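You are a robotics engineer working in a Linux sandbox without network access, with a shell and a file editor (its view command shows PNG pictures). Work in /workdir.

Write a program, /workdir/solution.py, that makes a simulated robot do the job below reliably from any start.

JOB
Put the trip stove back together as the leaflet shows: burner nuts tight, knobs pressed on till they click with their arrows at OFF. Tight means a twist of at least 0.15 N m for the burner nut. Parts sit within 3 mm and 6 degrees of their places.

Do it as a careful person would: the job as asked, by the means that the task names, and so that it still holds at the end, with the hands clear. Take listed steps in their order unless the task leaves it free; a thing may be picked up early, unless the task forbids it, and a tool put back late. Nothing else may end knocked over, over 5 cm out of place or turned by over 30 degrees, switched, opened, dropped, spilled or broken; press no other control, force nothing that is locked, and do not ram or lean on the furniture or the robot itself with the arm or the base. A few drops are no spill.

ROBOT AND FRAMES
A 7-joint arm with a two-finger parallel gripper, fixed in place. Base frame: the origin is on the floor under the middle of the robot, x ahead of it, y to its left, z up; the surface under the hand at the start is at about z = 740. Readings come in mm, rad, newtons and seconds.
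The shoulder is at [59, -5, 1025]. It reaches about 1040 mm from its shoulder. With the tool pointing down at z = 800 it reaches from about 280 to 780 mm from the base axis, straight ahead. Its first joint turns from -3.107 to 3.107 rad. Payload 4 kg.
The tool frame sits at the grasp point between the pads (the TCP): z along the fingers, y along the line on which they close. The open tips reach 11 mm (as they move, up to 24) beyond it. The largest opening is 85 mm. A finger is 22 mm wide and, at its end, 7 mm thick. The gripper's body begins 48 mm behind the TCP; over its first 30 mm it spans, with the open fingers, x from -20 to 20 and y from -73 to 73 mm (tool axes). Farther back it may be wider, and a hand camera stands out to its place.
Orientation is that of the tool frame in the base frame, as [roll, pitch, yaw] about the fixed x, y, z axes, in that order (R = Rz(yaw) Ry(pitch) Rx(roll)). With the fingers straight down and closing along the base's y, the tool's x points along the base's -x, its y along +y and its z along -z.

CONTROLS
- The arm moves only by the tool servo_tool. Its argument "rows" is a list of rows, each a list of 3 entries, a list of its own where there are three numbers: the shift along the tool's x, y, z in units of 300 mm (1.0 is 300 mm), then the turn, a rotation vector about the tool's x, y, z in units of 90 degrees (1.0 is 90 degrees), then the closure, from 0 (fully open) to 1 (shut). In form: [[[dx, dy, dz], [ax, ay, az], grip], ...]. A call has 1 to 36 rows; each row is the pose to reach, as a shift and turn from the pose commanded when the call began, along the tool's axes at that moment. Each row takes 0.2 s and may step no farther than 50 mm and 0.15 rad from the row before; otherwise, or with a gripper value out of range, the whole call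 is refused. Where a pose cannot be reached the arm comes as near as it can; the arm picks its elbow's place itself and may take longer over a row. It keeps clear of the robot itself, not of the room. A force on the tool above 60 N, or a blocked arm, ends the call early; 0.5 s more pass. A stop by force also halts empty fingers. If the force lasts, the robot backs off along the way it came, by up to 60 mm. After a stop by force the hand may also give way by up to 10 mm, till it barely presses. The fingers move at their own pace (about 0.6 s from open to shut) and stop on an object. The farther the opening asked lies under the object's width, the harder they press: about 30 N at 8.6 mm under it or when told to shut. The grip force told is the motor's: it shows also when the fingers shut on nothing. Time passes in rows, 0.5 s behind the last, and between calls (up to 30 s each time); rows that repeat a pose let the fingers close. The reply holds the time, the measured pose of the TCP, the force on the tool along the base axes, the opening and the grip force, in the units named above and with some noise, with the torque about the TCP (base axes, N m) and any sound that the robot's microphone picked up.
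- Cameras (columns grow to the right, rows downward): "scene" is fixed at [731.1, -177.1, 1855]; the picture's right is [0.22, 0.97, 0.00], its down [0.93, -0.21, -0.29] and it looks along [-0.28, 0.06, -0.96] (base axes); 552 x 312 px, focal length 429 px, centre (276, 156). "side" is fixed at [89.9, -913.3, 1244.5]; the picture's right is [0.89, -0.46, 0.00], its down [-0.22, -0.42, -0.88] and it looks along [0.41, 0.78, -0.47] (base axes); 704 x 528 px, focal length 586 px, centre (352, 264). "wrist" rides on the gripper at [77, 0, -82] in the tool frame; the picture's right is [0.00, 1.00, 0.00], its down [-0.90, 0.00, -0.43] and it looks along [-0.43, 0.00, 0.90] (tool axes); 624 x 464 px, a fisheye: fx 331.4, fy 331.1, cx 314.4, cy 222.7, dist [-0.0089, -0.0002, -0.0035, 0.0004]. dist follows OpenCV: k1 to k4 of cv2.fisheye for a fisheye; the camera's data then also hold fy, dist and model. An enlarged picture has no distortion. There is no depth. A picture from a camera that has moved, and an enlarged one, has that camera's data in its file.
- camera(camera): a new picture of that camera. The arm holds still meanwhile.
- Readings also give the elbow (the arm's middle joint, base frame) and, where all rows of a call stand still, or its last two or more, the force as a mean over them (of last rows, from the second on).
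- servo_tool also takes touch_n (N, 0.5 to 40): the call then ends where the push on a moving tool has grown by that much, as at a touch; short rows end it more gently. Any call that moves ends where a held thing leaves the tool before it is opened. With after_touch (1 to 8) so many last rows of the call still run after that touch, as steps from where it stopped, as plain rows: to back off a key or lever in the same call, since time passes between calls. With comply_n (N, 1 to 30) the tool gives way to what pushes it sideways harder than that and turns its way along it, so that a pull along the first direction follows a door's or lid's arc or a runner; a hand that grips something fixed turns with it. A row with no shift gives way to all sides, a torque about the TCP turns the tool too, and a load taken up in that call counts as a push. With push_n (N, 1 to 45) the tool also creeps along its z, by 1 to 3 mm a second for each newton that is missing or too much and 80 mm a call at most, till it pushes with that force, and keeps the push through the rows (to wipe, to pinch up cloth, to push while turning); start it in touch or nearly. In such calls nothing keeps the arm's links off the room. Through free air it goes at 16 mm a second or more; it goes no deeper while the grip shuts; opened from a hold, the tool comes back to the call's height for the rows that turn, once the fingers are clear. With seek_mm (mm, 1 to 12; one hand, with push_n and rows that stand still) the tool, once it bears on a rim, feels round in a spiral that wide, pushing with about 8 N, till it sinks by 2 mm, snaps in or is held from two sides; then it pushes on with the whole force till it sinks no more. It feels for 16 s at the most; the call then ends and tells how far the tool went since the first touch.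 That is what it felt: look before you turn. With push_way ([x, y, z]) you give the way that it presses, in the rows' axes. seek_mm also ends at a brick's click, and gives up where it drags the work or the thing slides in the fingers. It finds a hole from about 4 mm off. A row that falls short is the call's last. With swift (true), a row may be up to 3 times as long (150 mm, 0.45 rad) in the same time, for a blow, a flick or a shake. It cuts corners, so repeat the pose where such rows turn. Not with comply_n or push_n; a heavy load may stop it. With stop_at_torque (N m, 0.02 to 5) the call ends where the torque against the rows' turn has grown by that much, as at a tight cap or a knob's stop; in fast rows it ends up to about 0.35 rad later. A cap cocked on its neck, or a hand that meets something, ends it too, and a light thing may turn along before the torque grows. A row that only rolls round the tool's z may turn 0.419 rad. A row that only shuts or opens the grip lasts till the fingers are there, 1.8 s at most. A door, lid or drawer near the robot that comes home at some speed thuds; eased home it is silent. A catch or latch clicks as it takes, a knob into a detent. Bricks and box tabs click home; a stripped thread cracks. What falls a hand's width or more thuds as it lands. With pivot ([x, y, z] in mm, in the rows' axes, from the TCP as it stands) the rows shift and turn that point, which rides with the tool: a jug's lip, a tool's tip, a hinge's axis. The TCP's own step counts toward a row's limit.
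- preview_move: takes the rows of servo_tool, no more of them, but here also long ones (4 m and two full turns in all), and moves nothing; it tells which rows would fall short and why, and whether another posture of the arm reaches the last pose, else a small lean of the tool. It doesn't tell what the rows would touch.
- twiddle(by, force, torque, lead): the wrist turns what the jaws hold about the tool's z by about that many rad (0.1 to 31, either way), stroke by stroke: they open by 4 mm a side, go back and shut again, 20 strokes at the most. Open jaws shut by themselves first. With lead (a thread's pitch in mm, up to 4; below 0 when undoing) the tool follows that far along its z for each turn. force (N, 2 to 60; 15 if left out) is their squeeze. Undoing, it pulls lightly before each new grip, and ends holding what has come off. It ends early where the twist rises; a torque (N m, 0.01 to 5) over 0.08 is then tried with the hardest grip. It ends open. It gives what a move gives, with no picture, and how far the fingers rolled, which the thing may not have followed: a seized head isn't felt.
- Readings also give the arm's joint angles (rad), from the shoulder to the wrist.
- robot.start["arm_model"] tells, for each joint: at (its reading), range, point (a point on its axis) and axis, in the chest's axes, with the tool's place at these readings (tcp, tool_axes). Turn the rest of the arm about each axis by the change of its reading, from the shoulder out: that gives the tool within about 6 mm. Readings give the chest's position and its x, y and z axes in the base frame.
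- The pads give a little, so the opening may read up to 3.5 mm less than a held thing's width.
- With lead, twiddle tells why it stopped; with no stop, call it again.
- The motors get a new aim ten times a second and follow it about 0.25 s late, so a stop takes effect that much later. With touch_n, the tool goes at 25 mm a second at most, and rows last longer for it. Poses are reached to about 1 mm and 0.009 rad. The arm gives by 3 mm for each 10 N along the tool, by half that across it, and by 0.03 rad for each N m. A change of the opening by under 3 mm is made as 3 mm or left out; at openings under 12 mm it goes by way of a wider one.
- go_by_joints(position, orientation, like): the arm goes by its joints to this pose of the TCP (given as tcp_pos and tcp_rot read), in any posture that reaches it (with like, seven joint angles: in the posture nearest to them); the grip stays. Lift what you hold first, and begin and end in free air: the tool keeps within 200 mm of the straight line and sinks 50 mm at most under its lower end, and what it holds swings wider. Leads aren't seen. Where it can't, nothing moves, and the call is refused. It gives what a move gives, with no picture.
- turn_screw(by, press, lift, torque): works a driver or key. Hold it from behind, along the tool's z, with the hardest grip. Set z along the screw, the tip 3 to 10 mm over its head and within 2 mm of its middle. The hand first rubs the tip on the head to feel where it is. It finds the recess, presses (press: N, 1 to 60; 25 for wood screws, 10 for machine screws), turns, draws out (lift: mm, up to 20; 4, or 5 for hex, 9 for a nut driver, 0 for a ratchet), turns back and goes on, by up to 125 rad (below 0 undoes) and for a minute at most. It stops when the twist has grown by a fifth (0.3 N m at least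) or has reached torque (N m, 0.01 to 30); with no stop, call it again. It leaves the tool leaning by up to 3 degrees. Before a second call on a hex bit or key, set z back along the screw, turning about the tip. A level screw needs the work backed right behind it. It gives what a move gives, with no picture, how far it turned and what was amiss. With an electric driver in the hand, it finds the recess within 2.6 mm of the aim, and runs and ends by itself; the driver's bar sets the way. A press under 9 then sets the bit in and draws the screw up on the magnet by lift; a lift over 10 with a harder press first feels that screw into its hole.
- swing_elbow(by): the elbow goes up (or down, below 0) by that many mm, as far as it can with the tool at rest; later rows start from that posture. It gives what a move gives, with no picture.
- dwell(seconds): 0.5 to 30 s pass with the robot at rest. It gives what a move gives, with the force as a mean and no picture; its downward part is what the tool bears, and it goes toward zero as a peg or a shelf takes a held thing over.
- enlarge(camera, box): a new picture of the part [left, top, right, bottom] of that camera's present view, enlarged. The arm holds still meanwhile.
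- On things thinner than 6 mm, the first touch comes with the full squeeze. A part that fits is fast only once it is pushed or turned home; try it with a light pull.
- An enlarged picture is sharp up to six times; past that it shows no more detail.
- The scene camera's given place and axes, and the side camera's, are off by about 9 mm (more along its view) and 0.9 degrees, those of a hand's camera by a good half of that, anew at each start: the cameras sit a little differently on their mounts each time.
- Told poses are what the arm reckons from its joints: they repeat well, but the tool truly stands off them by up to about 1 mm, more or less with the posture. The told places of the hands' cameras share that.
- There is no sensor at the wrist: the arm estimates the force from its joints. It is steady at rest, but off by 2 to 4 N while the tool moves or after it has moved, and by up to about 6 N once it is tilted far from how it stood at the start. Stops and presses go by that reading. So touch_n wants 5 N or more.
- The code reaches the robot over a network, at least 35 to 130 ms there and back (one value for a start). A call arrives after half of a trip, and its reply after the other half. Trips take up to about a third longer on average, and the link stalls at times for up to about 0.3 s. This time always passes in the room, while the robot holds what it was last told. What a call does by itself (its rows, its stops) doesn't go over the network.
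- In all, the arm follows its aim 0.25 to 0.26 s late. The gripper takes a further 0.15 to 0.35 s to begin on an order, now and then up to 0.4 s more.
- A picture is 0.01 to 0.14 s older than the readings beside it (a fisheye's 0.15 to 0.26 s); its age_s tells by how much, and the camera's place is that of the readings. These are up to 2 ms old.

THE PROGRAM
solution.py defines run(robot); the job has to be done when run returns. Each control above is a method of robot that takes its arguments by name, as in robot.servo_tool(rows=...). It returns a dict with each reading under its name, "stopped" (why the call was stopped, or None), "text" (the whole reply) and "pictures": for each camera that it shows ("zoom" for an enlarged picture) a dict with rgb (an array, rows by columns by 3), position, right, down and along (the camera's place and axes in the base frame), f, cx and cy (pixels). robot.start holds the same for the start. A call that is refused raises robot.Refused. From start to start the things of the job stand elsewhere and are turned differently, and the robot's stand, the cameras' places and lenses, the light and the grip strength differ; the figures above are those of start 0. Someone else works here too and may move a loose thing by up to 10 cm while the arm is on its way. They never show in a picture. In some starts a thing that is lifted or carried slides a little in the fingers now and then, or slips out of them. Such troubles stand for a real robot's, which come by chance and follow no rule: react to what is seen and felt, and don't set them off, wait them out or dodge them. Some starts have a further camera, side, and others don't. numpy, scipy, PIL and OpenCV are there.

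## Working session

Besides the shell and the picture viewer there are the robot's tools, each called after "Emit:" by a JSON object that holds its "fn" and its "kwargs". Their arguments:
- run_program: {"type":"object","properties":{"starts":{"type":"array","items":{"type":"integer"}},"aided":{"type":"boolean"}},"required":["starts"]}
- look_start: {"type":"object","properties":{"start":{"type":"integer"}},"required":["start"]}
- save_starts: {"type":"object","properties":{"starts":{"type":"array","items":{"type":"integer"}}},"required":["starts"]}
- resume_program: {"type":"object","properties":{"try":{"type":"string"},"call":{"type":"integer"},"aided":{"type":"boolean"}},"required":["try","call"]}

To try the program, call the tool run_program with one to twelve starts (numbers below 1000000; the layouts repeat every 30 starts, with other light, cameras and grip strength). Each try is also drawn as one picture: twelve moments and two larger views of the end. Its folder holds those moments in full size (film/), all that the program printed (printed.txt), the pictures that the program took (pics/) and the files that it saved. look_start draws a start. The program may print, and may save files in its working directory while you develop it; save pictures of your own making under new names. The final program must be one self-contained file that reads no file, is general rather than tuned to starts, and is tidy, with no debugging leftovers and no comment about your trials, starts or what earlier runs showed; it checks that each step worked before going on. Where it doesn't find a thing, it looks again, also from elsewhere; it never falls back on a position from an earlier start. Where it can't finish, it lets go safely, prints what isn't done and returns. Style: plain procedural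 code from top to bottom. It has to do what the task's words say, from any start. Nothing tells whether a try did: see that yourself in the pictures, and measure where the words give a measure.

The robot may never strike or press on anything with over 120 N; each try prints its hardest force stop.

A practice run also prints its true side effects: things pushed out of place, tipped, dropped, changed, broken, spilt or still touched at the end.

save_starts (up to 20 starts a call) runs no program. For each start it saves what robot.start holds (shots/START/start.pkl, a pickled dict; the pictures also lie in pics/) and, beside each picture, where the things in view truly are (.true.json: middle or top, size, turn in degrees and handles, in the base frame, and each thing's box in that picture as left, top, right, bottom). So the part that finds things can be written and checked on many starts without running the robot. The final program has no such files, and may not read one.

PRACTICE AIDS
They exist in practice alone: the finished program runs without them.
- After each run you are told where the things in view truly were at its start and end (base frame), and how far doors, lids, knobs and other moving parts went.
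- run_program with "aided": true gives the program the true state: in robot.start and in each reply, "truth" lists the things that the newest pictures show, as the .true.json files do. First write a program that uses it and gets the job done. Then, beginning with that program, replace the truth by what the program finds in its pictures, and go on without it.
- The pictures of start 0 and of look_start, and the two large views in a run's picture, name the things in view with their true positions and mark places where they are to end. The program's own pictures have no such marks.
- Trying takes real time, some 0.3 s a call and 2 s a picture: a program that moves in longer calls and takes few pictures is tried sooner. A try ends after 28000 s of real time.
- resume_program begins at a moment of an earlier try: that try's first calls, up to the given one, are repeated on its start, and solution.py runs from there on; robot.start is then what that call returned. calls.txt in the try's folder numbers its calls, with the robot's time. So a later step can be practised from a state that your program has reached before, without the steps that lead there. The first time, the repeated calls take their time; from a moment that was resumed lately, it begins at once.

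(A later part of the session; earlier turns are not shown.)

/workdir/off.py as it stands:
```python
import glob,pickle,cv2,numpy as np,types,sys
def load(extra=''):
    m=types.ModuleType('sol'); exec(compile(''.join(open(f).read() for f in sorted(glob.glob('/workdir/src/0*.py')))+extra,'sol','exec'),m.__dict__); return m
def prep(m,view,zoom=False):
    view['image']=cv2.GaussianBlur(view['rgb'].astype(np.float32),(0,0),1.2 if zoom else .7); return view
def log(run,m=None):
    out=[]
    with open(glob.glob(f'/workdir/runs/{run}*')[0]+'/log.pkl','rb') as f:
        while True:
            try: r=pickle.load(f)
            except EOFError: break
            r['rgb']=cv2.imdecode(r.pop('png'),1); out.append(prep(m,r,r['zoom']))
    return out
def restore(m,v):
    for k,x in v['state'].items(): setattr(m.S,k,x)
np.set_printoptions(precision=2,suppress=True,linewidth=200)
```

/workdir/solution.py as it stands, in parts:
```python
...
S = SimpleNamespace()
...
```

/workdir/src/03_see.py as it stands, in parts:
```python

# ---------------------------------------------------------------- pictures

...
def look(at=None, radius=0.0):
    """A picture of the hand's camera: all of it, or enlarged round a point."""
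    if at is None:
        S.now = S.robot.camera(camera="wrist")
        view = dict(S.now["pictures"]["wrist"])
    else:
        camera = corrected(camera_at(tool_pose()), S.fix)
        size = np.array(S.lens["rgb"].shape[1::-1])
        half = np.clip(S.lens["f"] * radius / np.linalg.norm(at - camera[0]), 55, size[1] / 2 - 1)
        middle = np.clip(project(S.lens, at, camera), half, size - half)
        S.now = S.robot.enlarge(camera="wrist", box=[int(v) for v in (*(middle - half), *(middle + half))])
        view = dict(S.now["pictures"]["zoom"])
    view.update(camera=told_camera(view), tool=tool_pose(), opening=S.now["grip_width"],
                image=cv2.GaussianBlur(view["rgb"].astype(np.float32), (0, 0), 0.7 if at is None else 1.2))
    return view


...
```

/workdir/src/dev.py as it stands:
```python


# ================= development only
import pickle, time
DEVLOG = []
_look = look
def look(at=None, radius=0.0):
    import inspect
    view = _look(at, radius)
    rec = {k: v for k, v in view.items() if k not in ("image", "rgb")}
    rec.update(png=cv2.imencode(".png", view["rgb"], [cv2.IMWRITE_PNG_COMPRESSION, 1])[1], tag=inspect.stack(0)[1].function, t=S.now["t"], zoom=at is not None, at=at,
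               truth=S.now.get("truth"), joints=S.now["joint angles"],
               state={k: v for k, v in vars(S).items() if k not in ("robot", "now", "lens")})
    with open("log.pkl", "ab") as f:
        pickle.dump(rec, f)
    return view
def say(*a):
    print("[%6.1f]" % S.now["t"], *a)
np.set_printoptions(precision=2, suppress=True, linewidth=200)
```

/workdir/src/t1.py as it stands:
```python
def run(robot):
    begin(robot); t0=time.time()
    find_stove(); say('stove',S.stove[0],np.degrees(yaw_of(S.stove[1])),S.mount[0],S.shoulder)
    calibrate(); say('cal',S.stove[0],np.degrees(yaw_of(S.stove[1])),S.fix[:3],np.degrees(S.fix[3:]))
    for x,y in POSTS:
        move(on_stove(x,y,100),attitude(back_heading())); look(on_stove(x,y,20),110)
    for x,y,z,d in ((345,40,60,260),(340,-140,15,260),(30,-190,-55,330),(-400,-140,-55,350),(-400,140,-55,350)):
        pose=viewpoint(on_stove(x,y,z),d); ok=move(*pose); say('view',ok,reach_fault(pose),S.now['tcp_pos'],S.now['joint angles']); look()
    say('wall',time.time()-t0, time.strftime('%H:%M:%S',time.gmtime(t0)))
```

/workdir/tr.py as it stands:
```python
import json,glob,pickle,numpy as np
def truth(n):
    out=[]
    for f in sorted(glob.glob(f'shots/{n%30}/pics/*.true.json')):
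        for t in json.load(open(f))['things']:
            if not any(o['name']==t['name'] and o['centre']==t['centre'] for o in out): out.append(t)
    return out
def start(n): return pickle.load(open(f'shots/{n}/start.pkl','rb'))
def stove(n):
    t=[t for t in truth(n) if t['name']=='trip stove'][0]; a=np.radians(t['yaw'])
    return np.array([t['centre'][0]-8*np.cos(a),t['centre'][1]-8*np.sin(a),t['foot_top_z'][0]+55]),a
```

Emit:
{"fn": "run_program", "kwargs": {"starts": [5,12,13,23,22,6], "aided": true}}

```text
start 5: the program crashed; ended at 10 s after 3 calls; force stops 0; side effects: none; picture: runs/010_start5/film.png
truly, at the start (base frame, mm): trip stove middle [464.0, -154.0, 792.0], turned -91.0 degrees; drip pan middle [265.0, 156.0, 748.0], turned -95.0 degrees; brass flame ring middle [277.0, 377.0, 744.0], turned 121.0 degrees; copper simmer ring middle [497.0, 253.0, 744.0], turned -166.0 degrees; copper simmer ring middle [602.0, 257.0, 744.0], turned 61.0 degrees; black burner plate middle [278.0, -326.0, 744.0], turned 85.0 degrees; brass flame ring middle [421.0, 288.0, 744.0], turned 78.0 degrees; black burner plate middle [243.0, -156.0, 744.0], turned 96.0 degrees; drip pan middle [392.0, 162.0, 748.0], turned 92.0 degrees; iron grate bar middle [310.0, -432.0, 779.0], turned -90.0 degrees; iron grate bar middle [310.0, -474.0, 779.0], turned -90.0 degrees; green windscreen middle [471.0, -500.0, 802.0], turned -90.0 degrees; green windscreen middle [425.0, -500.0, 802.0], turned -90.0 degrees; iron grate bar middle [310.0, -516.0, 779.0], turned -90.0 degrees; iron grate bar middle [310.0, -558.0, 779.0], turned -90.0 degrees; green windscreen middle [551.0, -500.0, 802.0], turned -90.0 degrees
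truly, at the end (base frame, mm): trip stove middle [464.0, -154.0, 792.0], turned -91.0 degrees; drip pan middle [265.0, 156.0, 748.0], turned -95.0 degrees; brass flame ring middle [277.0, 377.0, 744.0], turned 121.0 degrees; copper simmer ring middle [497.0, 253.0, 744.0], turned -166.0 degrees; copper simmer ring middle [602.0, 257.0, 744.0], turned 61.0 degrees; black burner plate middle [278.0, -326.0, 744.0], turned 85.0 degrees; brass flame ring middle [421.0, 288.0, 744.0], turned 78.0 degrees; black burner plate middle [243.0, -156.0, 744.0], turned 96.0 degrees; drip pan middle [392.0, 162.0, 748.0], turned 92.0 degrees; iron grate bar middle [310.0, -432.0, 779.0], turned -90.0 degrees; iron grate bar middle [310.0, -474.0, 779.0], turned -90.0 degrees; green windscreen middle [471.0, -500.0, 802.0], turned -90.0 degrees; green windscreen middle [425.0, -500.0, 802.0], turned -90.0 degrees; iron grate bar middle [310.0, -516.0, 779.0], turned -90.0 degrees; iron grate bar middle [310.0, -558.0, 779.0], turned -90.0 degrees; green windscreen middle [551.0, -500.0, 802.0], turned -90.0 degrees
Traceback (most recent call last):
  File "solution.py", line 497, in run
    find_stove(); say('stove',S.stove[0],np.degrees(yaw_of(S.stove[1])),S.mount[0],S.shoulder)
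    ~~~~~~~~~~^^
  File "solution.py", line 416, in find_stove
    S.stove = spot_stove(look())
                         ~~~~^^
  File "solution.py", line 484, in look
    view = _look(at, radius)
  File "solution.py", line 227, in look
    view.update(camera=told_camera(view), tool=tool_pose(), opening=S.now["grip_width"],
                                               ~~~~~~~~~^^
  File "solution.py", line 83, in tool_pose
    return np.array(S.now["tcp_pos"], float), Rotation.from_euler("xyz", S.now["tcp_rot"]).as_matrix()
                    ~~~~~^^^^^^^^^^^
KeyError: 'tcp_pos'

start 12: the program crashed; ended at 9 s after 3 calls; force stops 0; side effects: none; picture: runs/010_start12/film.png
truly, at the start (base frame, mm): trip stove middle [517.0, 286.0, 792.0], turned -40.0 degrees; drip pan middle [154.0, 361.0, 748.0], turned -45.0 degrees; brass flame ring middle [111.0, 623.0, 744.0], turned 57.0 degrees; copper simmer ring middle [-5.0, 508.0, 744.0], turned 92.0 degrees; copper simmer ring middle [432.0, 675.0, 744.0], turned -69.0 degrees; black burner plate middle [445.0, 64.0, 744.0], turned 36.0 degrees; brass flame ring middle [88.0, 468.0, 744.0], turned 44.0 degrees; black burner plate middle [500.0, -18.0, 744.0], turned -7.0 degrees; drip pan middle [241.0, 476.0, 748.0], turned 20.0 degrees; iron grate bar middle [595.0, -16.0, 779.0], turned -45.0 degrees; iron grate bar middle [625.0, -45.0, 779.0], turned -45.0 degrees; green windscreen middle [757.0, 50.0, 802.0], turned -45.0 degrees; green windscreen middle [725.0, 18.0, 802.0], turned -45.0 degrees; iron grate bar middle [655.0, -75.0, 779.0], turned -45.0 degrees; iron grate bar middle [684.0, -105.0, 779.0], turned -45.0 degrees; green windscreen middle [814.0, 107.0, 802.0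], turned -45.0 degrees
truly, at the end (base frame, mm): trip stove middle [517.0, 286.0, 792.0], turned -40.0 degrees; drip pan middle [154.0, 361.0, 748.0], turned -45.0 degrees; brass flame ring middle [111.0, 623.0, 744.0], turned 57.0 degrees; copper simmer ring middle [-5.0, 508.0, 744.0], turned 92.0 degrees; copper simmer ring middle [432.0, 675.0, 744.0], turned -69.0 degrees; black burner plate middle [445.0, 64.0, 744.0], turned 36.0 degrees; brass flame ring middle [88.0, 468.0, 744.0], turned 44.0 degrees; black burner plate middle [500.0, -18.0, 744.0], turned -7.0 degrees; drip pan middle [241.0, 476.0, 748.0], turned 20.0 degrees; iron grate bar middle [595.0, -16.0, 779.0], turned -45.0 degrees; iron grate bar middle [625.0, -45.0, 779.0], turned -45.0 degrees; green windscreen middle [757.0, 50.0, 802.0], turned -45.0 degrees; green windscreen middle [725.0, 18.0, 802.0], turned -45.0 degrees; iron grate bar middle [655.0, -75.0, 779.0], turned -45.0 degrees; iron grate bar middle [684.0, -105.0, 779.0], turned -45.0 degrees; green windscreen middle [814.0, 107.0, 802.0], turned -45.0 degrees
Traceback (most recent call last):
  File "solution.py", line 497, in run
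    find_stove(); say('stove',S.stove[0],np.degrees(yaw_of(S.stove[1])),S.mount[0],S.shoulder)
    ~~~~~~~~~~^^
  File "solution.py", line 416, in find_stove
    S.stove = spot_stove(look())
                         ~~~~^^
  File "solution.py", line 484, in look
    view = _look(at, radius)
  File "solution.py", line 227, in look
    view.update(camera=told_camera(view), tool=tool_pose(), opening=S.now["grip_width"],
                                               ~~~~~~~~~^^
  File "solution.py", line 83, in tool_pose
    return np.array(S.now["tcp_pos"], float), Rotation.from_euler("xyz", S.now["tcp_rot"]).as_matrix()
                    ~~~~~^^^^^^^^^^^
KeyError: 'tcp_pos'

start 13: the program crashed; ended at 10 s after 3 calls; force stops 0; side effects: none; picture: runs/010_start13/film.png
truly, at the start (base frame, mm): trip stove middle [436.0, 32.0, 792.0], turned -92.0 degrees; drip pan middle [248.0, 363.0, 748.0], turned 45.0 degrees; brass flame ring middle [241.0, 489.0, 744.0], turned -161.0 degrees; copper simmer ring middle [468.0, 504.0, 744.0], turned -174.0 degrees; copper simmer ring middle [601.0, 473.0, 744.0], turned -67.0 degrees; black burner plate middle [239.0, 44.0, 744.0], turned -106.0 degrees; brass flame ring middle [339.0, 597.0, 744.0], turned -134.0 degrees; black burner plate middle [245.0, -85.0, 744.0], turned -36.0 degrees; drip pan middle [434.0, 401.0, 748.0], turned 178.0 degrees; iron grate bar middle [310.0, -232.0, 779.0], turned -90.0 degrees; iron grate bar middle [310.0, -274.0, 779.0], turned -90.0 degrees; green windscreen middle [471.0, -300.0, 802.0], turned -90.0 degrees; green windscreen middle [425.0, -300.0, 802.0], turned -90.0 degrees; iron grate bar middle [310.0, -316.0, 779.0], turned -90.0 degrees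; iron grate bar middle [310.0, -358.0, 779.0], turned -90.0 degrees; green windscreen middle [551.0, -300.0, 802.0], turned -90.0 degrees
truly, at the end (base frame, mm): trip stove middle [436.0, 32.0, 792.0], turned -92.0 degrees; drip pan middle [248.0, 363.0, 748.0], turned 45.0 degrees; brass flame ring middle [241.0, 489.0, 744.0], turned -161.0 degrees; copper simmer ring middle [468.0, 504.0, 744.0], turned -174.0 degrees; copper simmer ring middle [601.0, 473.0, 744.0], turned -67.0 degrees; black burner plate middle [239.0, 44.0, 744.0], turned -106.0 degrees; brass flame ring middle [339.0, 597.0, 744.0], turned -134.0 degrees; black burner plate middle [245.0, -85.0, 744.0], turned -36.0 degrees; drip pan middle [434.0, 401.0, 748.0], turned 178.0 degrees; iron grate bar middle [310.0, -232.0, 779.0], turned -90.0 degrees; iron grate bar middle [310.0, -274.0, 779.0], turned -90.0 degrees; green windscreen middle [471.0, -300.0, 802.0], turned -90.0 degrees; green windscreen middle [425.0, -300.0, 802.0], turned -90.0 degrees; iron grate bar middle [310.0, -316.0, 779.0], turned -90.0 degrees; iron grate bar middle [310.0, -358.0, 779.0], turned -90.0 degrees; green windscreen middle [551.0, -300.0, 802.0], turned -90.0 degrees
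Traceback (most recent call last):
  File "solution.py", line 497, in run
    find_stove(); say('stove',S.stove[0],np.degrees(yaw_of(S.stove[1])),S.mount[0],S.shoulder)
    ~~~~~~~~~~^^
  File "solution.py", line 416, in find_stove
    S.stove = spot_stove(look())
                         ~~~~^^
  File "solution.py", line 484, in look
    view = _look(at, radius)
  File "solution.py", line 227, in look
    view.update(camera=told_camera(view), tool=tool_pose(), opening=S.now["grip_width"],
                                               ~~~~~~~~~^^
  File "solution.py", line 83, in tool_pose
    return np.array(S.now["tcp_pos"], float), Rotation.from_euler("xyz", S.now["tcp_rot"]).as_matrix()
                    ~~~~~^^^^^^^^^^^
KeyError: 'tcp_pos'

start 23: the program crashed; ended at 8 s after 3 calls; force stops 0; side effects: none; picture: runs/010_start23/film.png
truly, at the start (base frame, mm): trip stove middle [454.0, 397.0, 792.0], turned -45.0 degrees; drip pan middle [93.0, 493.0, 748.0], turned -54.0 degrees; brass flame ring middle [199.0, 815.0, 744.0], turned 83.0 degrees; copper simmer ring middle [126.0, 679.0, 744.0], turned -129.0 degrees; copper simmer ring middle [198.0, 647.0, 744.0], turned 118.0 degrees; black burner plate middle [350.0, 240.0, 744.0], turned -25.0 degrees; brass flame ring middle [20.0, 578.0, 744.0], turned -114.0 degrees; black burner plate middle [424.0, 144.0, 744.0], turned 116.0 degrees; drip pan middle [362.0, 748.0, 748.0], turned -134.0 degrees; iron grate bar middle [560.0, 91.0, 779.0], turned -45.0 degrees; iron grate bar middle [590.0, 61.0, 779.0], turned -45.0 degrees; green windscreen middle [722.0, 157.0, 802.0], turned -45.0 degrees; green windscreen middle [689.0, 124.0, 802.0], turned -45.0 degrees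; iron grate bar middle [619.0, 31.0, 779.0], turned -45.0 degrees; iron grate bar middle [649.0, 2.0, 779.0], turned -45.0 degrees; green windscreen middle [778.0, 213.0, 802.0], turned -45.0 degrees
truly, at the end (base frame, mm): trip stove middle [454.0, 397.0, 792.0], turned -45.0 degrees; drip pan middle [93.0, 493.0, 748.0], turned -54.0 degrees; brass flame ring middle [199.0, 815.0, 744.0], turned 83.0 degrees; copper simmer ring middle [126.0, 679.0, 744.0], turned -129.0 degrees; copper simmer ring middle [198.0, 647.0, 744.0], turned 118.0 degrees; black burner plate middle [350.0, 240.0, 744.0], turned -25.0 degrees; brass flame ring middle [20.0, 578.0, 744.0], turned -114.0 degrees; black burner plate middle [424.0, 144.0, 744.0], turned 116.0 degrees; drip pan middle [362.0, 748.0, 748.0], turned -134.0 degrees; iron grate bar middle [560.0, 91.0, 779.0], turned -45.0 degrees; iron grate bar middle [590.0, 61.0, 779.0], turned -45.0 degrees; green windscreen middle [722.0, 157.0, 802.0], turned -45.0 degrees; green windscreen middle [689.0, 124.0, 802.0], turned -45.0 degrees; iron grate bar middle [619.0, 31.0, 779.0], turned -45.0 degrees; iron grate bar middle [649.0, 2.0, 779.0], turned -45.0 degrees; green windscreen middle [778.0, 213.0, 802.0], turned -45.0 degrees
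Traceback (most recent call last):
  File "solution.py", line 497, in run
    find_stove(); say('stove',S.stove[0],np.degrees(yaw_of(S.stove[1])),S.mount[0],S.shoulder)
    ~~~~~~~~~~^^
  File "solution.py", line 416, in find_stove
    S.stove = spot_stove(look())
                         ~~~~^^
  File "solution.py", line 484, in look
    view = _look(at, radius)
  File "solution.py", line 227, in look
    view.update(camera=told_camera(view), tool=tool_pose(), opening=S.now["grip_width"],
                                               ~~~~~~~~~^^
  File "solution.py", line 83, in tool_pose
    return np.array(S.now["tcp_pos"], float), Rotation.from_euler("xyz", S.now["tcp_rot"]).as_matrix()
                    ~~~~~^^^^^^^^^^^
KeyError: 'tcp_pos'

start 22: the program crashed; ended at 7 s after 3 calls; force stops 0; side effects: none; picture: runs/010_start22/film.png
truly, at the start (base frame, mm): trip stove middle [469.0, 309.0, 792.0], turned -43.0 degrees; drip pan middle [102.0, 399.0, 748.0], turned 129.0 degrees; brass flame ring middle [14.0, 487.0, 744.0], turned -54.0 degrees; copper simmer ring middle [281.0, 714.0, 744.0], turned -4.0 degrees; copper simmer ring middle [145.0, 641.0, 744.0], turned 143.0 degrees; black burner plate middle [309.0, 208.0, 744.0], turned -37.0 degrees; brass flame ring middle [-26.0, 576.0, 744.0], turned 136.0 degrees; black burner plate middle [425.0, 61.0, 744.0], turned -149.0 degrees; drip pan middle [196.0, 529.0, 748.0], turned -61.0 degrees; iron grate bar middle [560.0, 20.0, 779.0], turned -45.0 degrees; iron grate bar middle [590.0, -10.0, 779.0], turned -45.0 degrees; green windscreen middle [722.0, 86.0, 802.0], turned -45.0 degrees; green windscreen middle [689.0, 53.0, 802.0], turned -45.0 degrees; iron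 grate bar middle [619.0, -39.0, 779.0], turned -45.0 degrees; iron grate bar middle [649.0, -69.0, 779.0], turned -45.0 degrees; green windscreen middle [778.0, 142.0, 802.0], turned -45.0 degrees
truly, at the end (base frame, mm): trip stove middle [469.0, 309.0, 792.0], turned -43.0 degrees; drip pan middle [102.0, 399.0, 748.0], turned 129.0 degrees; brass flame ring middle [14.0, 487.0, 744.0], turned -54.0 degrees; copper simmer ring middle [281.0, 714.0, 744.0], turned -4.0 degrees; copper simmer ring middle [145.0, 641.0, 744.0], turned 143.0 degrees; black burner plate middle [309.0, 208.0, 744.0], turned -37.0 degrees; brass flame ring middle [-26.0, 576.0, 744.0], turned 136.0 degrees; black burner plate middle [425.0, 61.0, 744.0], turned -149.0 degrees; drip pan middle [196.0, 529.0, 748.0], turned -61.0 degrees; iron grate bar middle [560.0, 20.0, 779.0], turned -45.0 degrees; iron grate bar middle [590.0, -10.0, 779.0], turned -45.0 degrees; green windscreen middle [722.0, 86.0, 802.0], turned -45.0 degrees; green windscreen middle [689.0, 53.0, 802.0], turned -45.0 degrees; iron grate bar middle [619.0, -39.0, 779.0], turned -45.0 degrees; iron grate bar middle [649.0, -69.0, 779.0], turned -45.0 degrees; green windscreen middle [778.0, 142.0, 802.0], turned -45.0 degrees
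Traceback (most recent call last):
  File "solution.py", line 497, in run
    find_stove(); say('stove',S.stove[0],np.degrees(yaw_of(S.stove[1])),S.mount[0],S.shoulder)
    ~~~~~~~~~~^^
  File "solution.py", line 416, in find_stove
    S.stove = spot_stove(look())
                         ~~~~^^
  File "solution.py", line 484, in look
    view = _look(at, radius)
  File "solution.py", line 227, in look
    view.update(camera=told_camera(view), tool=tool_pose(), opening=S.now["grip_width"],
                                               ~~~~~~~~~^^
  File "solution.py", line 83, in tool_pose
    return np.array(S.now["tcp_pos"], float), Rotation.from_euler("xyz", S.now["tcp_rot"]).as_matrix()
                    ~~~~~^^^^^^^^^^^
KeyError: 'tcp_pos'

start 6: the program crashed; ended at 9 s after 3 calls; force stops 0; side effects: none; picture: runs/010_start6/film.png
truly, at the start (base frame, mm): trip stove middle [527.0, -65.0, 792.0], turned -91.0 degrees; drip pan middle [330.0, 260.0, 748.0], turned -103.0 degrees; brass flame ring middle [627.0, 424.0, 744.0], turned -106.0 degrees; copper simmer ring middle [476.0, 365.0, 744.0], turned 101.0 degrees; copper simmer ring middle [633.0, 223.0, 744.0], turned -172.0 degrees; black burner plate middle [341.0, -48.0, 744.0], turned -81.0 degrees; brass flame ring middle [348.0, 376.0, 744.0], turned 106.0 degrees; black burner plate middle [317.0, -215.0, 744.0], turned 72.0 degrees; drip pan middle [473.0, 249.0, 748.0], turned -90.0 degrees; iron grate bar middle [360.0, -332.0, 779.0], turned -90.0 degrees; iron grate bar middle [360.0, -374.0, 779.0], turned -90.0 degrees; green windscreen middle [521.0, -400.0, 802.0], turned -90.0 degrees; green windscreen middle [475.0, -400.0, 802.0], turned -90.0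 degrees; iron grate bar middle [360.0, -416.0, 779.0], turned -90.0 degrees; iron grate bar middle [360.0, -458.0, 779.0], turned -90.0 degrees; green windscreen middle [601.0, -400.0, 802.0], turned -90.0 degrees
truly, at the end (base frame, mm): trip stove middle [527.0, -65.0, 792.0], turned -91.0 degrees; drip pan middle [330.0, 260.0, 748.0], turned -103.0 degrees; brass flame ring middle [627.0, 424.0, 744.0], turned -106.0 degrees; copper simmer ring middle [476.0, 365.0, 744.0], turned 101.0 degrees; copper simmer ring middle [633.0, 223.0, 744.0], turned -172.0 degrees; black burner plate middle [341.0, -48.0, 744.0], turned -81.0 degrees; brass flame ring middle [348.0, 376.0, 744.0], turned 106.0 degrees; black burner plate middle [317.0, -215.0, 744.0], turned 72.0 degrees; drip pan middle [473.0, 249.0, 748.0], turned -90.0 degrees; iron grate bar middle [360.0, -332.0, 779.0], turned -90.0 degrees; iron grate bar middle [360.0, -374.0, 779.0], turned -90.0 degrees; green windscreen middle [521.0, -400.0, 802.0], turned -90.0 degrees; green windscreen middle [475.0, -400.0, 802.0], turned -90.0 degrees; iron grate bar middle [360.0, -416.0, 779.0], turned -90.0 degrees; iron grate bar middle [360.0, -458.0, 779.0], turned -90.0 degrees; green windscreen middle [601.0, -400.0, 802.0], turned -90.0 degrees
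Traceback (most recent call last):
  File "solution.py", line 497, in run
    find_stove(); say('stove',S.stove[0],np.degrees(yaw_of(S.stove[1])),S.mount[0],S.shoulder)
    ~~~~~~~~~~^^
  File "solution.py", line 416, in find_stove
    S.stove = spot_stove(look())
                         ~~~~^^
  File "solution.py", line 484, in look
    view = _look(at, radius)
  File "solution.py", line 227, in look
    view.update(camera=told_camera(view), tool=tool_pose(), opening=S.now["grip_width"],
                                               ~~~~~~~~~^^
  File "solution.py", line 83, in tool_pose
    return np.array(S.now["tcp_pos"], float), Rotation.from_euler("xyz", S.now["tcp_rot"]).as_matrix()
                    ~~~~~^^^^^^^^^^^
KeyError: 'tcp_pos'
```

```bash
ls /workdir/runs
```

```text
003_start0
004_start0
005_start0
006_start0
007_start0
008_start0
009_start0
010_start12
010_start13
010_start22
010_start23
010_start5
010_start6
```

```bash
cd /workdir/src && python3 - <<'EOF'
s=open('03_see.py').read()
s=s.replace('''        S.now = S.robot.camera(camera="wrist")
        view = dict(S.now["pictures"]["wrist"])
''','''        view = dict(S.robot.camera(camera="wrist")["pictures"]["wrist"])
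''').replace('''        S.now = S.robot.enlarge(camera="wrist", box=[int(v) for v in (*(middle - half), *(middle + half))])
        view = dict(S.now["pictures"]["zoom"])
''','''        box = [int(v) for v in (*(middle - half), *(middle + half))]
        view = dict(S.robot.enlarge(camera="wrist", box=box)["pictures"]["zoom"])
''')
open('03_see.py','w').write(s)
EOF
cd .. && cat src/0*.py src/dev.py src/t1.py > solution.py && rm -rf runs/010* && cat > mock.py <<'EOF'
# smoke test: kinematic robot that always returns the start picture
import tr,numpy as np,runpy,sys,os
from scipy.spatial.transform import Rotation as R
class Robot:
    class Refused(Exception): pass
    def __init__(s,n): s.start=tr.start(n); s.p=np.array(s.start['tcp_pos']); s.R=R.from_euler('xyz',s.start['tcp_rot']).as_matrix()
    def rep(s): return dict({k:v for k,v in s.start.items()},tcp_pos=s.p.tolist(),tcp_rot=R.from_matrix(s.R).as_euler('xyz').tolist(),**{'joint angles':[0]*7})
    def servo_tool(s,rows,**k):
        import json; json.dumps(rows)
        s.p=s.p+s.R@rows[-1][0]*300; s.R=s.R@R.from_rotvec(np.array(rows[-1][1])*np.pi/2).as_matrix(); return s.rep()
    def go_by_joints(s,position,orientation,like): s.p=np.array(position); s.R=R.from_euler('xyz',orientation).as_matrix(); return s.rep()
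    def camera(s,camera): return {'pictures':s.start['pictures']}
    def enlarge(s,camera,box): return {'pictures':{'zoom':s.start['pictures']['wrist']}}
r=Robot(0); os.makedirs('/tmp/m',exist_ok=True); g=runpy.run_path('solution.py'); os.chdir('/tmp/m'); g['run'](r)
EOF
python3 mock.py
```

```text
[   0.0] stove [449.78 -98.47 791.79] -90.3361436181372 [ 76.7   -0.12 -80.8 ] [  60.1   -0.1 1024.9]
[   0.0] cal [447.88 -98.48 791.65] -90.35149896989898 [0.   0.16 0.06] [ 0.34 -0.01 -0.  ]
[   0.0] view True 0 [446.72993702829905, -403.2065617170397, 1015.4917607439894] [0, 0, 0, 0, 0, 0, 0]
[   0.0] view True 0 [278.1504152025217, -388.61951092851496, 970.4917607439895] [0, 0, 0, 0, 0, 0, 0]
[   0.0] view True 0 [234.21300340066531, -112.33161351731695, 975.5450615032796] [0, 0, 0, 0, 0, 0, 0]
[   0.0] view True 0 [274.56708128985434, 258.9480393680029, 990.4917607439896] [0, 0, 0, 0, 0, 0, 0]
[   0.0] view True 0 [541.4561751549656, 272.79418339944147, 990.4917607439895] [0, 0, 0, 0, 0, 0, 0]
[   0.0] wall 1.3948924541473389 14:02:27
```

Emit:
{"fn": "run_program", "kwargs": {"starts": [5,12,13,23,22,6], "aided": true}}

```text
start 5: the program ran to its end; ended at 45 s after 32 calls; force stops 0; side effects: none; picture: runs/011_start5/film.png
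truly, at the start (base frame, mm): trip stove middle [464.0, -154.0, 792.0], turned -91.0 degrees; drip pan middle [265.0, 156.0, 748.0], turned -95.0 degrees; brass flame ring middle [277.0, 377.0, 744.0], turned 121.0 degrees; copper simmer ring middle [497.0, 253.0, 744.0], turned -166.0 degrees; copper simmer ring middle [602.0, 257.0, 744.0], turned 61.0 degrees; black burner plate middle [278.0, -326.0, 744.0], turned 85.0 degrees; brass flame ring middle [421.0, 288.0, 744.0], turned 78.0 degrees; black burner plate middle [243.0, -156.0, 744.0], turned 96.0 degrees; drip pan middle [392.0, 162.0, 748.0], turned 92.0 degrees; iron grate bar middle [310.0, -432.0, 779.0], turned -90.0 degrees; iron grate bar middle [310.0, -474.0, 779.0], turned -90.0 degrees; green windscreen middle [471.0, -500.0, 802.0], turned -90.0 degrees; green windscreen middle [425.0, -500.0, 802.0], turned -90.0 degrees; iron grate bar middle [310.0, -516.0, 779.0], turned -90.0 degrees; iron grate bar middle [310.0, -558.0, 779.0], turned -90.0 degrees; green windscreen middle [551.0, -500.0, 802.0], turned -90.0 degrees
truly, at the end (base frame, mm): trip stove middle [464.0, -154.0, 792.0], turned -91.0 degrees; drip pan middle [265.0, 156.0, 748.0], turned -95.0 degrees; brass flame ring middle [277.0, 377.0, 744.0], turned 121.0 degrees; copper simmer ring middle [497.0, 253.0, 744.0], turned -166.0 degrees; copper simmer ring middle [602.0, 257.0, 744.0], turned 61.0 degrees; black burner plate middle [278.0, -326.0, 744.0], turned 85.0 degrees; brass flame ring middle [421.0, 288.0, 744.0], turned 78.0 degrees; black burner plate middle [243.0, -156.0, 744.0], turned 96.0 degrees; drip pan middle [392.0, 162.0, 748.0], turned 92.0 degrees; iron grate bar middle [310.0, -432.0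, 779.0], turned -90.0 degrees; iron grate bar middle [310.0, -474.0, 779.0], turned -90.0 degrees; green windscreen middle [471.0, -500.0, 802.0], turned -90.0 degrees; green windscreen middle [425.0, -500.0, 802.0], turned -90.0 degrees; iron grate bar middle [310.0, -516.0, 779.0], turned -90.0 degrees; iron grate bar middle [310.0, -558.0, 779.0], turned -90.0 degrees; green windscreen middle [551.0, -500.0, 802.0], turned -90.0 degrees
[   9.9] stove [ 456.38 -135.44  775.87] -91.02664743093054 [ 74.8   -0.18 -76.5 ] [  60.1     0.09 1024.9 ]
[  29.4] cal [ 464.11 -146.02  795.43] -90.5988836490031 [  6.81   1.94 -17.45] [ 0.26  0.71 -0.26]
[  35.5] view True 0 [464.5, -449.5, 1023.4] [-0.663, 0.572, 0.333, 1.192, -0.22, 1.182, 0.152]
[  37.2] view True 0 [294.8, -434.7, 978.0] [-0.782, 0.354, 0.412, 1.703, -0.215, 0.888, 0.199]
[  39.5] view True 0 [253.0, -156.4, 983.5] [-0.469, -0.155, 0.185, 2.22, 0.038, 0.963, -0.049]
[  43.0] view True 0 [287.7, 217.8, 999.9] [0.3, -0.079, -0.417, 2.114, -0.054, 0.873, 0.073]
[  45.2] view True 0 [558.5, 230.0, 998.7] [0.269, 0.464, -0.246, 1.452, 0.134, 1.012, -0.101]
[  45.2] wall 69.73300981521606 14:03:11

start 12: the program ran to its end; ended at 47 s after 32 calls; force stops 0; side effects: none; picture: runs/011_start12/film.png
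truly, at the start (base frame, mm): trip stove middle [517.0, 286.0, 792.0], turned -40.0 degrees; drip pan middle [154.0, 361.0, 748.0], turned -45.0 degrees; brass flame ring middle [111.0, 623.0, 744.0], turned 57.0 degrees; copper simmer ring middle [-5.0, 508.0, 744.0], turned 92.0 degrees; copper simmer ring middle [432.0, 675.0, 744.0], turned -69.0 degrees; black burner plate middle [445.0, 64.0, 744.0], turned 36.0 degrees; brass flame ring middle [88.0, 468.0, 744.0], turned 44.0 degrees; black burner plate middle [500.0, -18.0, 744.0], turned -7.0 degrees; drip pan middle [241.0, 476.0, 748.0], turned 20.0 degrees; iron grate bar middle [595.0, -16.0, 779.0], turned -45.0 degrees; iron grate bar middle [625.0, -45.0, 779.0], turned -45.0 degrees; green windscreen middle [757.0, 50.0, 802.0], turned -45.0 degrees; green windscreen middle [725.0, 18.0, 802.0], turned -45.0 degrees; iron grate bar middle [655.0, -75.0, 779.0], turned -45.0 degrees; iron grate bar middle [684.0, -105.0, 779.0], turned -45.0 degrees; green windscreen middle [814.0, 107.0, 802.0], turned -45.0 degrees
truly, at the end (base frame, mm): trip stove middle [517.0, 286.0, 792.0], turned -40.0 degrees; drip pan middle [154.0, 361.0, 748.0], turned -45.0 degrees; brass flame ring middle [111.0, 623.0, 744.0], turned 57.0 degrees; copper simmer ring middle [-5.0, 508.0, 744.0], turned 92.0 degrees; copper simmer ring middle [432.0, 675.0, 744.0], turned -69.0 degrees; black burner plate middle [445.0, 64.0, 744.0], turned 36.0 degrees; brass flame ring middle [88.0, 468.0, 744.0], turned 44.0 degrees; black burner plate middle [500.0, -18.0, 744.0], turned -7.0 degrees; drip pan middle [241.0, 476.0, 748.0], turned 20.0 degrees; iron grate bar middle [595.0, -16.0, 779.0], turned -45.0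 degrees; iron grate bar middle [625.0, -45.0, 779.0], turned -45.0 degrees; green windscreen middle [757.0, 50.0, 802.0], turned -45.0 degrees; green windscreen middle [725.0, 18.0, 802.0], turned -45.0 degrees; iron grate bar middle [655.0, -75.0, 779.0], turned -45.0 degrees; iron grate bar middle [684.0, -105.0, 779.0], turned -45.0 degrees; green windscreen middle [814.0, 107.0, 802.0], turned -45.0 degrees
[   9.1] stove [511.64 288.14 791.54] -40.34476177679262 [ 76.84  -0.19 -80.75] [  60.2   -0.1 1024.8]
[  30.1] cal [510.99 290.9  795.54] -40.23835012815493 [ 0.13 -1.7  -2.51] [-0.26 -0.4  -0.19]
[  36.3] view True 0 [743.9, 89.7, 1020.8] [0.126, 0.808, -0.003, 0.744, 0.002, 1.358, -0.003]
[  38.0] view True 0 [623.1, -33.6, 976.4] [-0.042, 0.496, 0.03, 1.457, -0.017, 0.953, 0.014]
[  41.1] view True 0 [359.4, 107.0, 974.6] [0.152, -0.04, -0.183, 2.18, -0.007, 0.768, 0.007]
[  43.8] view True 0 [109.7, 387.8, 993.5] [0.763, 0.171, -0.778, 1.936, 0.187, 0.867, -0.18]
[  46.6] view True 0 [280.6, 603.3, 994.4] [0.974, 0.735, -0.539, 1.066, 0.417, 1.203, -0.241]
[  46.6] wall 70.40968871116638 14:03:11

start 13: the program ran to its end; ended at 47 s after 32 calls; force stops 0; side effects: none; picture: runs/011_start13/film.png
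truly, at the start (base frame, mm): trip stove middle [436.0, 32.0, 792.0], turned -92.0 degrees; drip pan middle [248.0, 363.0, 748.0], turned 45.0 degrees; brass flame ring middle [241.0, 489.0, 744.0], turned -161.0 degrees; copper simmer ring middle [468.0, 504.0, 744.0], turned -174.0 degrees; copper simmer ring middle [601.0, 473.0, 744.0], turned -67.0 degrees; black burner plate middle [239.0, 44.0, 744.0], turned -106.0 degrees; brass flame ring middle [339.0, 597.0, 744.0], turned -134.0 degrees; black burner plate middle [245.0, -85.0, 744.0], turned -36.0 degrees; drip pan middle [434.0, 401.0, 748.0], turned 178.0 degrees; iron grate bar middle [310.0, -232.0, 779.0], turned -90.0 degrees; iron grate bar middle [310.0, -274.0, 779.0], turned -90.0 degrees; green windscreen middle [471.0, -300.0, 802.0], turned -90.0 degrees; green windscreen middle [425.0, -300.0, 802.0], turned -90.0 degrees; iron grate bar middle [310.0, -316.0, 779.0], turned -90.0 degrees; iron grate bar middle [310.0, -358.0, 779.0], turned -90.0 degrees; green windscreen middle [551.0, -300.0, 802.0], turned -90.0 degrees
truly, at the end (base frame, mm): trip stove middle [436.0, 32.0, 792.0], turned -92.0 degrees; drip pan middle [248.0, 363.0, 748.0], turned 45.0 degrees; brass flame ring middle [241.0, 489.0, 744.0], turned -161.0 degrees; copper simmer ring middle [468.0, 504.0, 744.0], turned -174.0 degrees; copper simmer ring middle [601.0, 473.0, 744.0], turned -67.0 degrees; black burner plate middle [239.0, 44.0, 744.0], turned -106.0 degrees; brass flame ring middle [339.0, 597.0, 744.0], turned -134.0 degrees; black burner plate middle [245.0, -85.0, 744.0], turned -36.0 degrees; drip pan middle [434.0, 401.0, 748.0], turned 178.0 degrees; iron grate bar middle [310.0,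 -232.0, 779.0], turned -90.0 degrees; iron grate bar middle [310.0, -274.0, 779.0], turned -90.0 degrees; green windscreen middle [471.0, -300.0, 802.0], turned -90.0 degrees; green windscreen middle [425.0, -300.0, 802.0], turned -90.0 degrees; iron grate bar middle [310.0, -316.0, 779.0], turned -90.0 degrees; iron grate bar middle [310.0, -358.0, 779.0], turned -90.0 degrees; green windscreen middle [551.0, -300.0, 802.0], turned -90.0 degrees
[   9.6] stove [436.12  40.84 798.79] -92.14659354481049 [ 76.94  -0.37 -80.65] [  60.1    -0.01 1024.7 ]
[  29.2] cal [436.53  39.47 795.55] -92.04819466146166 [ 3.42 -3.    2.6 ] [-0.31 -0.29 -0.12]
[  34.9] view True 0 [417.2, -272.3, 1018.4] [-0.595, 0.206, 0.077, 1.745, -0.028, 0.96, 0.023]
[  36.8] view True 0 [247.8, -248.7, 972.7] [-0.714, -0.061, 0.215, 2.206, 0.003, 0.766, 0.003]
[  40.0] view True 0 [248.0, 18.1, 980.2] [0.012, -0.201, -0.058, 2.26, -0.016, 1.096, 0.023]
[  43.6] view True 0 [285.0, 395.3, 994.7] [0.567, 0.302, -0.627, 1.768, 0.255, 0.904, -0.236]
[  46.5] view True 0 [548.5, 397.8, 996.7] [0.48, 0.679, -0.408, 1.124, 0.302, 1.161, -0.188]
[  46.5] wall 66.38073682785034 14:03:11

start 23: the program ran to its end; ended at 43 s after 32 calls; force stops 0; side effects: none; picture: runs/011_start23/film.png
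truly, at the start (base frame, mm): trip stove middle [454.0, 397.0, 792.0], turned -45.0 degrees; drip pan middle [93.0, 493.0, 748.0], turned -54.0 degrees; brass flame ring middle [199.0, 815.0, 744.0], turned 83.0 degrees; copper simmer ring middle [126.0, 679.0, 744.0], turned -129.0 degrees; copper simmer ring middle [198.0, 647.0, 744.0], turned 118.0 degrees; black burner plate middle [350.0, 240.0, 744.0], turned -25.0 degrees; brass flame ring middle [20.0, 578.0, 744.0], turned -114.0 degrees; black burner plate middle [424.0, 144.0, 744.0], turned 116.0 degrees; drip pan middle [362.0, 748.0, 748.0], turned -134.0 degrees; iron grate bar middle [560.0, 91.0, 779.0], turned -45.0 degrees; iron grate bar middle [590.0, 61.0, 779.0], turned -45.0 degrees; green windscreen middle [722.0, 157.0, 802.0], turned -45.0 degrees; green windscreen middle [689.0, 124.0, 802.0], turned -45.0 degrees; iron grate bar middle [619.0, 31.0, 779.0], turned -45.0 degrees; iron grate bar middle [649.0, 2.0, 779.0], turned -45.0 degrees; green windscreen middle [778.0, 213.0, 802.0], turned -45.0 degrees
truly, at the end (base frame, mm): trip stove middle [454.0, 397.0, 792.0], turned -45.0 degrees; drip pan middle [93.0, 493.0, 748.0], turned -54.0 degrees; brass flame ring middle [199.0, 815.0, 744.0], turned 83.0 degrees; copper simmer ring middle [126.0, 679.0, 744.0], turned -129.0 degrees; copper simmer ring middle [198.0, 647.0, 744.0], turned 118.0 degrees; black burner plate middle [350.0, 240.0, 744.0], turned -25.0 degrees; brass flame ring middle [20.0, 578.0, 744.0], turned -114.0 degrees; black burner plate middle [424.0, 144.0, 744.0], turned 116.0 degrees; drip pan middle [362.0, 748.0, 748.0], turned -134.0 degrees; iron grate bar middle [560.0, 91.0, 779.0],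 turned -45.0 degrees; iron grate bar middle [590.0, 61.0, 779.0], turned -45.0 degrees; green windscreen middle [722.0, 157.0, 802.0], turned -45.0 degrees; green windscreen middle [689.0, 124.0, 802.0], turned -45.0 degrees; iron grate bar middle [619.0, 31.0, 779.0], turned -45.0 degrees; iron grate bar middle [649.0, 2.0, 779.0], turned -45.0 degrees; green windscreen middle [778.0, 213.0, 802.0], turned -45.0 degrees
[   7.7] stove [443.3  394.23 794.92] -44.867708832762936 [ 77.1    0.17 -80.7 ] [  60.      0.02 1024.6 ]
[  27.6] cal [447.97 402.64 795.32] -45.11549839383749 [-6.44 -6.28 -0.58] [-0.19 -0.15  0.23]
[  33.5] view True 0 [665.3, 172.0, 1018.3] [0.108, 0.658, -0.339, 1.072, 0.23, 1.216, -0.134]
[  35.3] view True 0 [531.7, 57.0, 973.2] [-0.126, 0.332, -0.318, 1.754, 0.147, 0.845, -0.131]
[  37.6] view True 0 [291.6, 210.3, 973.8] [0.073, -0.045, -0.623, 2.176, -0.049, 0.775, 0.066]
[  40.4] view True 0 [65.5, 531.2, 994.9] [1.014, 0.565, -0.888, 1.508, 0.548, 1.075, -0.435]
[  42.5] view True 0 [242.9, 702.1, 986.6] [1.063, 0.915, -0.73, 0.843, 0.651, 1.201, -0.29]
[  42.5] wall 59.77975606918335 14:03:48

start 22: the program ran to its end; ended at 42 s after 32 calls; force stops 0; side effects: none; picture: runs/011_start22/film.png
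truly, at the start (base frame, mm): trip stove middle [469.0, 309.0, 792.0], turned -43.0 degrees; drip pan middle [102.0, 399.0, 748.0], turned 129.0 degrees; brass flame ring middle [14.0, 487.0, 744.0], turned -54.0 degrees; copper simmer ring middle [281.0, 714.0, 744.0], turned -4.0 degrees; copper simmer ring middle [145.0, 641.0, 744.0], turned 143.0 degrees; black burner plate middle [309.0, 208.0, 744.0], turned -37.0 degrees; brass flame ring middle [-26.0, 576.0, 744.0], turned 136.0 degrees; black burner plate middle [425.0, 61.0, 744.0], turned -149.0 degrees; drip pan middle [196.0, 529.0, 748.0], turned -61.0 degrees; iron grate bar middle [560.0, 20.0, 779.0], turned -45.0 degrees; iron grate bar middle [590.0, -10.0, 779.0], turned -45.0 degrees; green windscreen middle [722.0, 86.0, 802.0], turned -45.0 degrees; green windscreen middle [689.0, 53.0, 802.0], turned -45.0 degrees; iron grate bar middle [619.0, -39.0, 779.0], turned -45.0 degrees; iron grate bar middle [649.0, -69.0, 779.0], turned -45.0 degrees; green windscreen middle [778.0, 142.0, 802.0], turned -45.0 degrees
truly, at the end (base frame, mm): trip stove middle [469.0, 309.0, 792.0], turned -43.0 degrees; drip pan middle [102.0, 399.0, 748.0], turned 129.0 degrees; brass flame ring middle [14.0, 487.0, 744.0], turned -54.0 degrees; copper simmer ring middle [281.0, 714.0, 744.0], turned -4.0 degrees; copper simmer ring middle [145.0, 641.0, 744.0], turned 143.0 degrees; black burner plate middle [309.0, 208.0, 744.0], turned -37.0 degrees; brass flame ring middle [-26.0, 576.0, 744.0], turned 136.0 degrees; black burner plate middle [425.0, 61.0, 744.0], turned -149.0 degrees; drip pan middle [196.0, 529.0, 748.0], turned -61.0 degrees; iron grate bar middle [560.0, 20.0, 779.0], turned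 -45.0 degrees; iron grate bar middle [590.0, -10.0, 779.0], turned -45.0 degrees; green windscreen middle [722.0, 86.0, 802.0], turned -45.0 degrees; green windscreen middle [689.0, 53.0, 802.0], turned -45.0 degrees; iron grate bar middle [619.0, -39.0, 779.0], turned -45.0 degrees; iron grate bar middle [649.0, -69.0, 779.0], turned -45.0 degrees; green windscreen middle [778.0, 142.0, 802.0], turned -45.0 degrees
[   6.9] stove [469.26 314.88 795.02] -42.850792302469394 [ 76.7  -0.3 -81.1] [  59.9     0.02 1024.9 ]
[  27.3] cal [463.56 314.67 795.4 ] -42.877902226550674 [-1.64  4.7   0.95] [-0.13  0.04  0.03]
[  32.8] view True 0 [688.3, 99.1, 1019.4] [0.079, 0.656, -0.161, 1.045, 0.113, 1.218, -0.063]
[  34.6] view True 0 [560.5, -17.7, 974.7] [-0.122, 0.365, -0.117, 1.679, 0.061, 0.864, -0.056]
[  36.8] view True 0 [305.2, 129.0, 974.3] [0.045, -0.15, -0.375, 2.264, -0.087, 0.785, 0.112]
[  39.7] view True 0 [73.2, 429.0, 992.7] [0.775, 0.337, -0.995, 1.833, 0.408, 0.927, -0.389]
[  41.8] view True 0 [250.3, 635.6, 992.5] [0.99, 0.84, -0.742, 0.949, 0.597, 1.299, -0.302]
[  41.8] wall 61.414775371551514 14:03:49

start 6: the program ran to its end; ended at 43 s after 32 calls; force stops 0; side effects: none; picture: runs/011_start6/film.png
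truly, at the start (base frame, mm): trip stove middle [527.0, -65.0, 792.0], turned -91.0 degrees; drip pan middle [330.0, 260.0, 748.0], turned -103.0 degrees; brass flame ring middle [627.0, 424.0, 744.0], turned -106.0 degrees; copper simmer ring middle [476.0, 365.0, 744.0], turned 101.0 degrees; copper simmer ring middle [633.0, 223.0, 744.0], turned -172.0 degrees; black burner plate middle [341.0, -48.0, 744.0], turned -81.0 degrees; brass flame ring middle [348.0, 376.0, 744.0], turned 106.0 degrees; black burner plate middle [317.0, -215.0, 744.0], turned 72.0 degrees; drip pan middle [473.0, 249.0, 748.0], turned -90.0 degrees; iron grate bar middle [360.0, -332.0, 779.0], turned -90.0 degrees; iron grate bar middle [360.0, -374.0, 779.0], turned -90.0 degrees; green windscreen middle [521.0, -400.0, 802.0], turned -90.0 degrees; green windscreen middle [475.0, -400.0, 802.0], turned -90.0 degrees; iron grate bar middle [360.0, -416.0, 779.0], turned -90.0 degrees; iron grate bar middle [360.0, -458.0, 779.0], turned -90.0 degrees; green windscreen middle [601.0, -400.0, 802.0], turned -90.0 degrees
truly, at the end (base frame, mm): trip stove middle [527.0, -65.0, 792.0], turned -91.0 degrees; drip pan middle [330.0, 260.0, 748.0], turned -103.0 degrees; brass flame ring middle [627.0, 424.0, 744.0], turned -106.0 degrees; copper simmer ring middle [476.0, 365.0, 744.0], turned 101.0 degrees; copper simmer ring middle [633.0, 223.0, 744.0], turned -172.0 degrees; black burner plate middle [341.0, -48.0, 744.0], turned -81.0 degrees; brass flame ring middle [348.0, 376.0, 744.0], turned 106.0 degrees; black burner plate middle [317.0, -215.0, 744.0], turned 72.0 degrees; drip pan middle [473.0, 249.0, 748.0], turned -90.0 degrees; iron grate bar middle [360.0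, -332.0, 779.0], turned -90.0 degrees; iron grate bar middle [360.0, -374.0, 779.0], turned -90.0 degrees; green windscreen middle [521.0, -400.0, 802.0], turned -90.0 degrees; green windscreen middle [475.0, -400.0, 802.0], turned -90.0 degrees; iron grate bar middle [360.0, -416.0, 779.0], turned -90.0 degrees; iron grate bar middle [360.0, -458.0, 779.0], turned -90.0 degrees; green windscreen middle [601.0, -400.0, 802.0], turned -90.0 degrees
[   9.2] stove [525.42 -66.54 789.29] -90.93301259072985 [ 77.1    0.01 -80.8 ] [  59.8    -0.01 1025.  ]
[  28.2] cal [526.91 -57.11 795.43] -90.96804722609836 [-7.03  1.06 -7.56] [ 0.59 -0.38 -0.03]
[  33.6] view True 0 [515.8, -367.0, 1019.3] [-0.55, 0.52, 0.23, 1.283, -0.147, 1.126, 0.103]
[  35.4] view True 0 [343.4, -350.4, 974.7] [-0.642, 0.257, 0.314, 1.843, -0.122, 0.824, 0.12]
[  37.7] view True 0 [308.6, -74.8, 978.9] [-0.297, -0.115, -0.007, 2.206, 0.007, 0.935, -0.014]
[  41.2] view True 0 [355.3, 304.3, 994.0] [0.305, 0.227, -0.592, 1.85, 0.182, 0.881, -0.169]
[  43.3] view True 0 [625.4, 311.9, 993.8] [0.33, 0.719, -0.375, 1.051, 0.286, 1.19, -0.162]
[  43.3] wall 68.27187538146973 14:03:12
```

```bash
ls /workdir/runs
```

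```text
003_start0
004_start0
005_start0
006_start0
007_start0
008_start0
009_start0
011_start12
011_start13
011_start22
011_start23
011_start5
011_start6
```

```bash
cd /workdir && python3 - <<'EOF'
from off import *
m=load(); rows=[]
for n in (5,23,6):
    L=log(f'011_start{n}',m); rows.append(np.hstack([v['rgb'] for v in L[8:13]][1:]+[]))
    if n==5: first=[L[8]['rgb'],cv2.resize(L[6]['rgb'],(464,464))]
cv2.imwrite('v/a.png',cv2.resize(np.vstack(rows)[...,::-1],None,fx=.8,fy=.8,interpolation=cv2.INTER_AREA))
EOF
```

```text
(no output)
```

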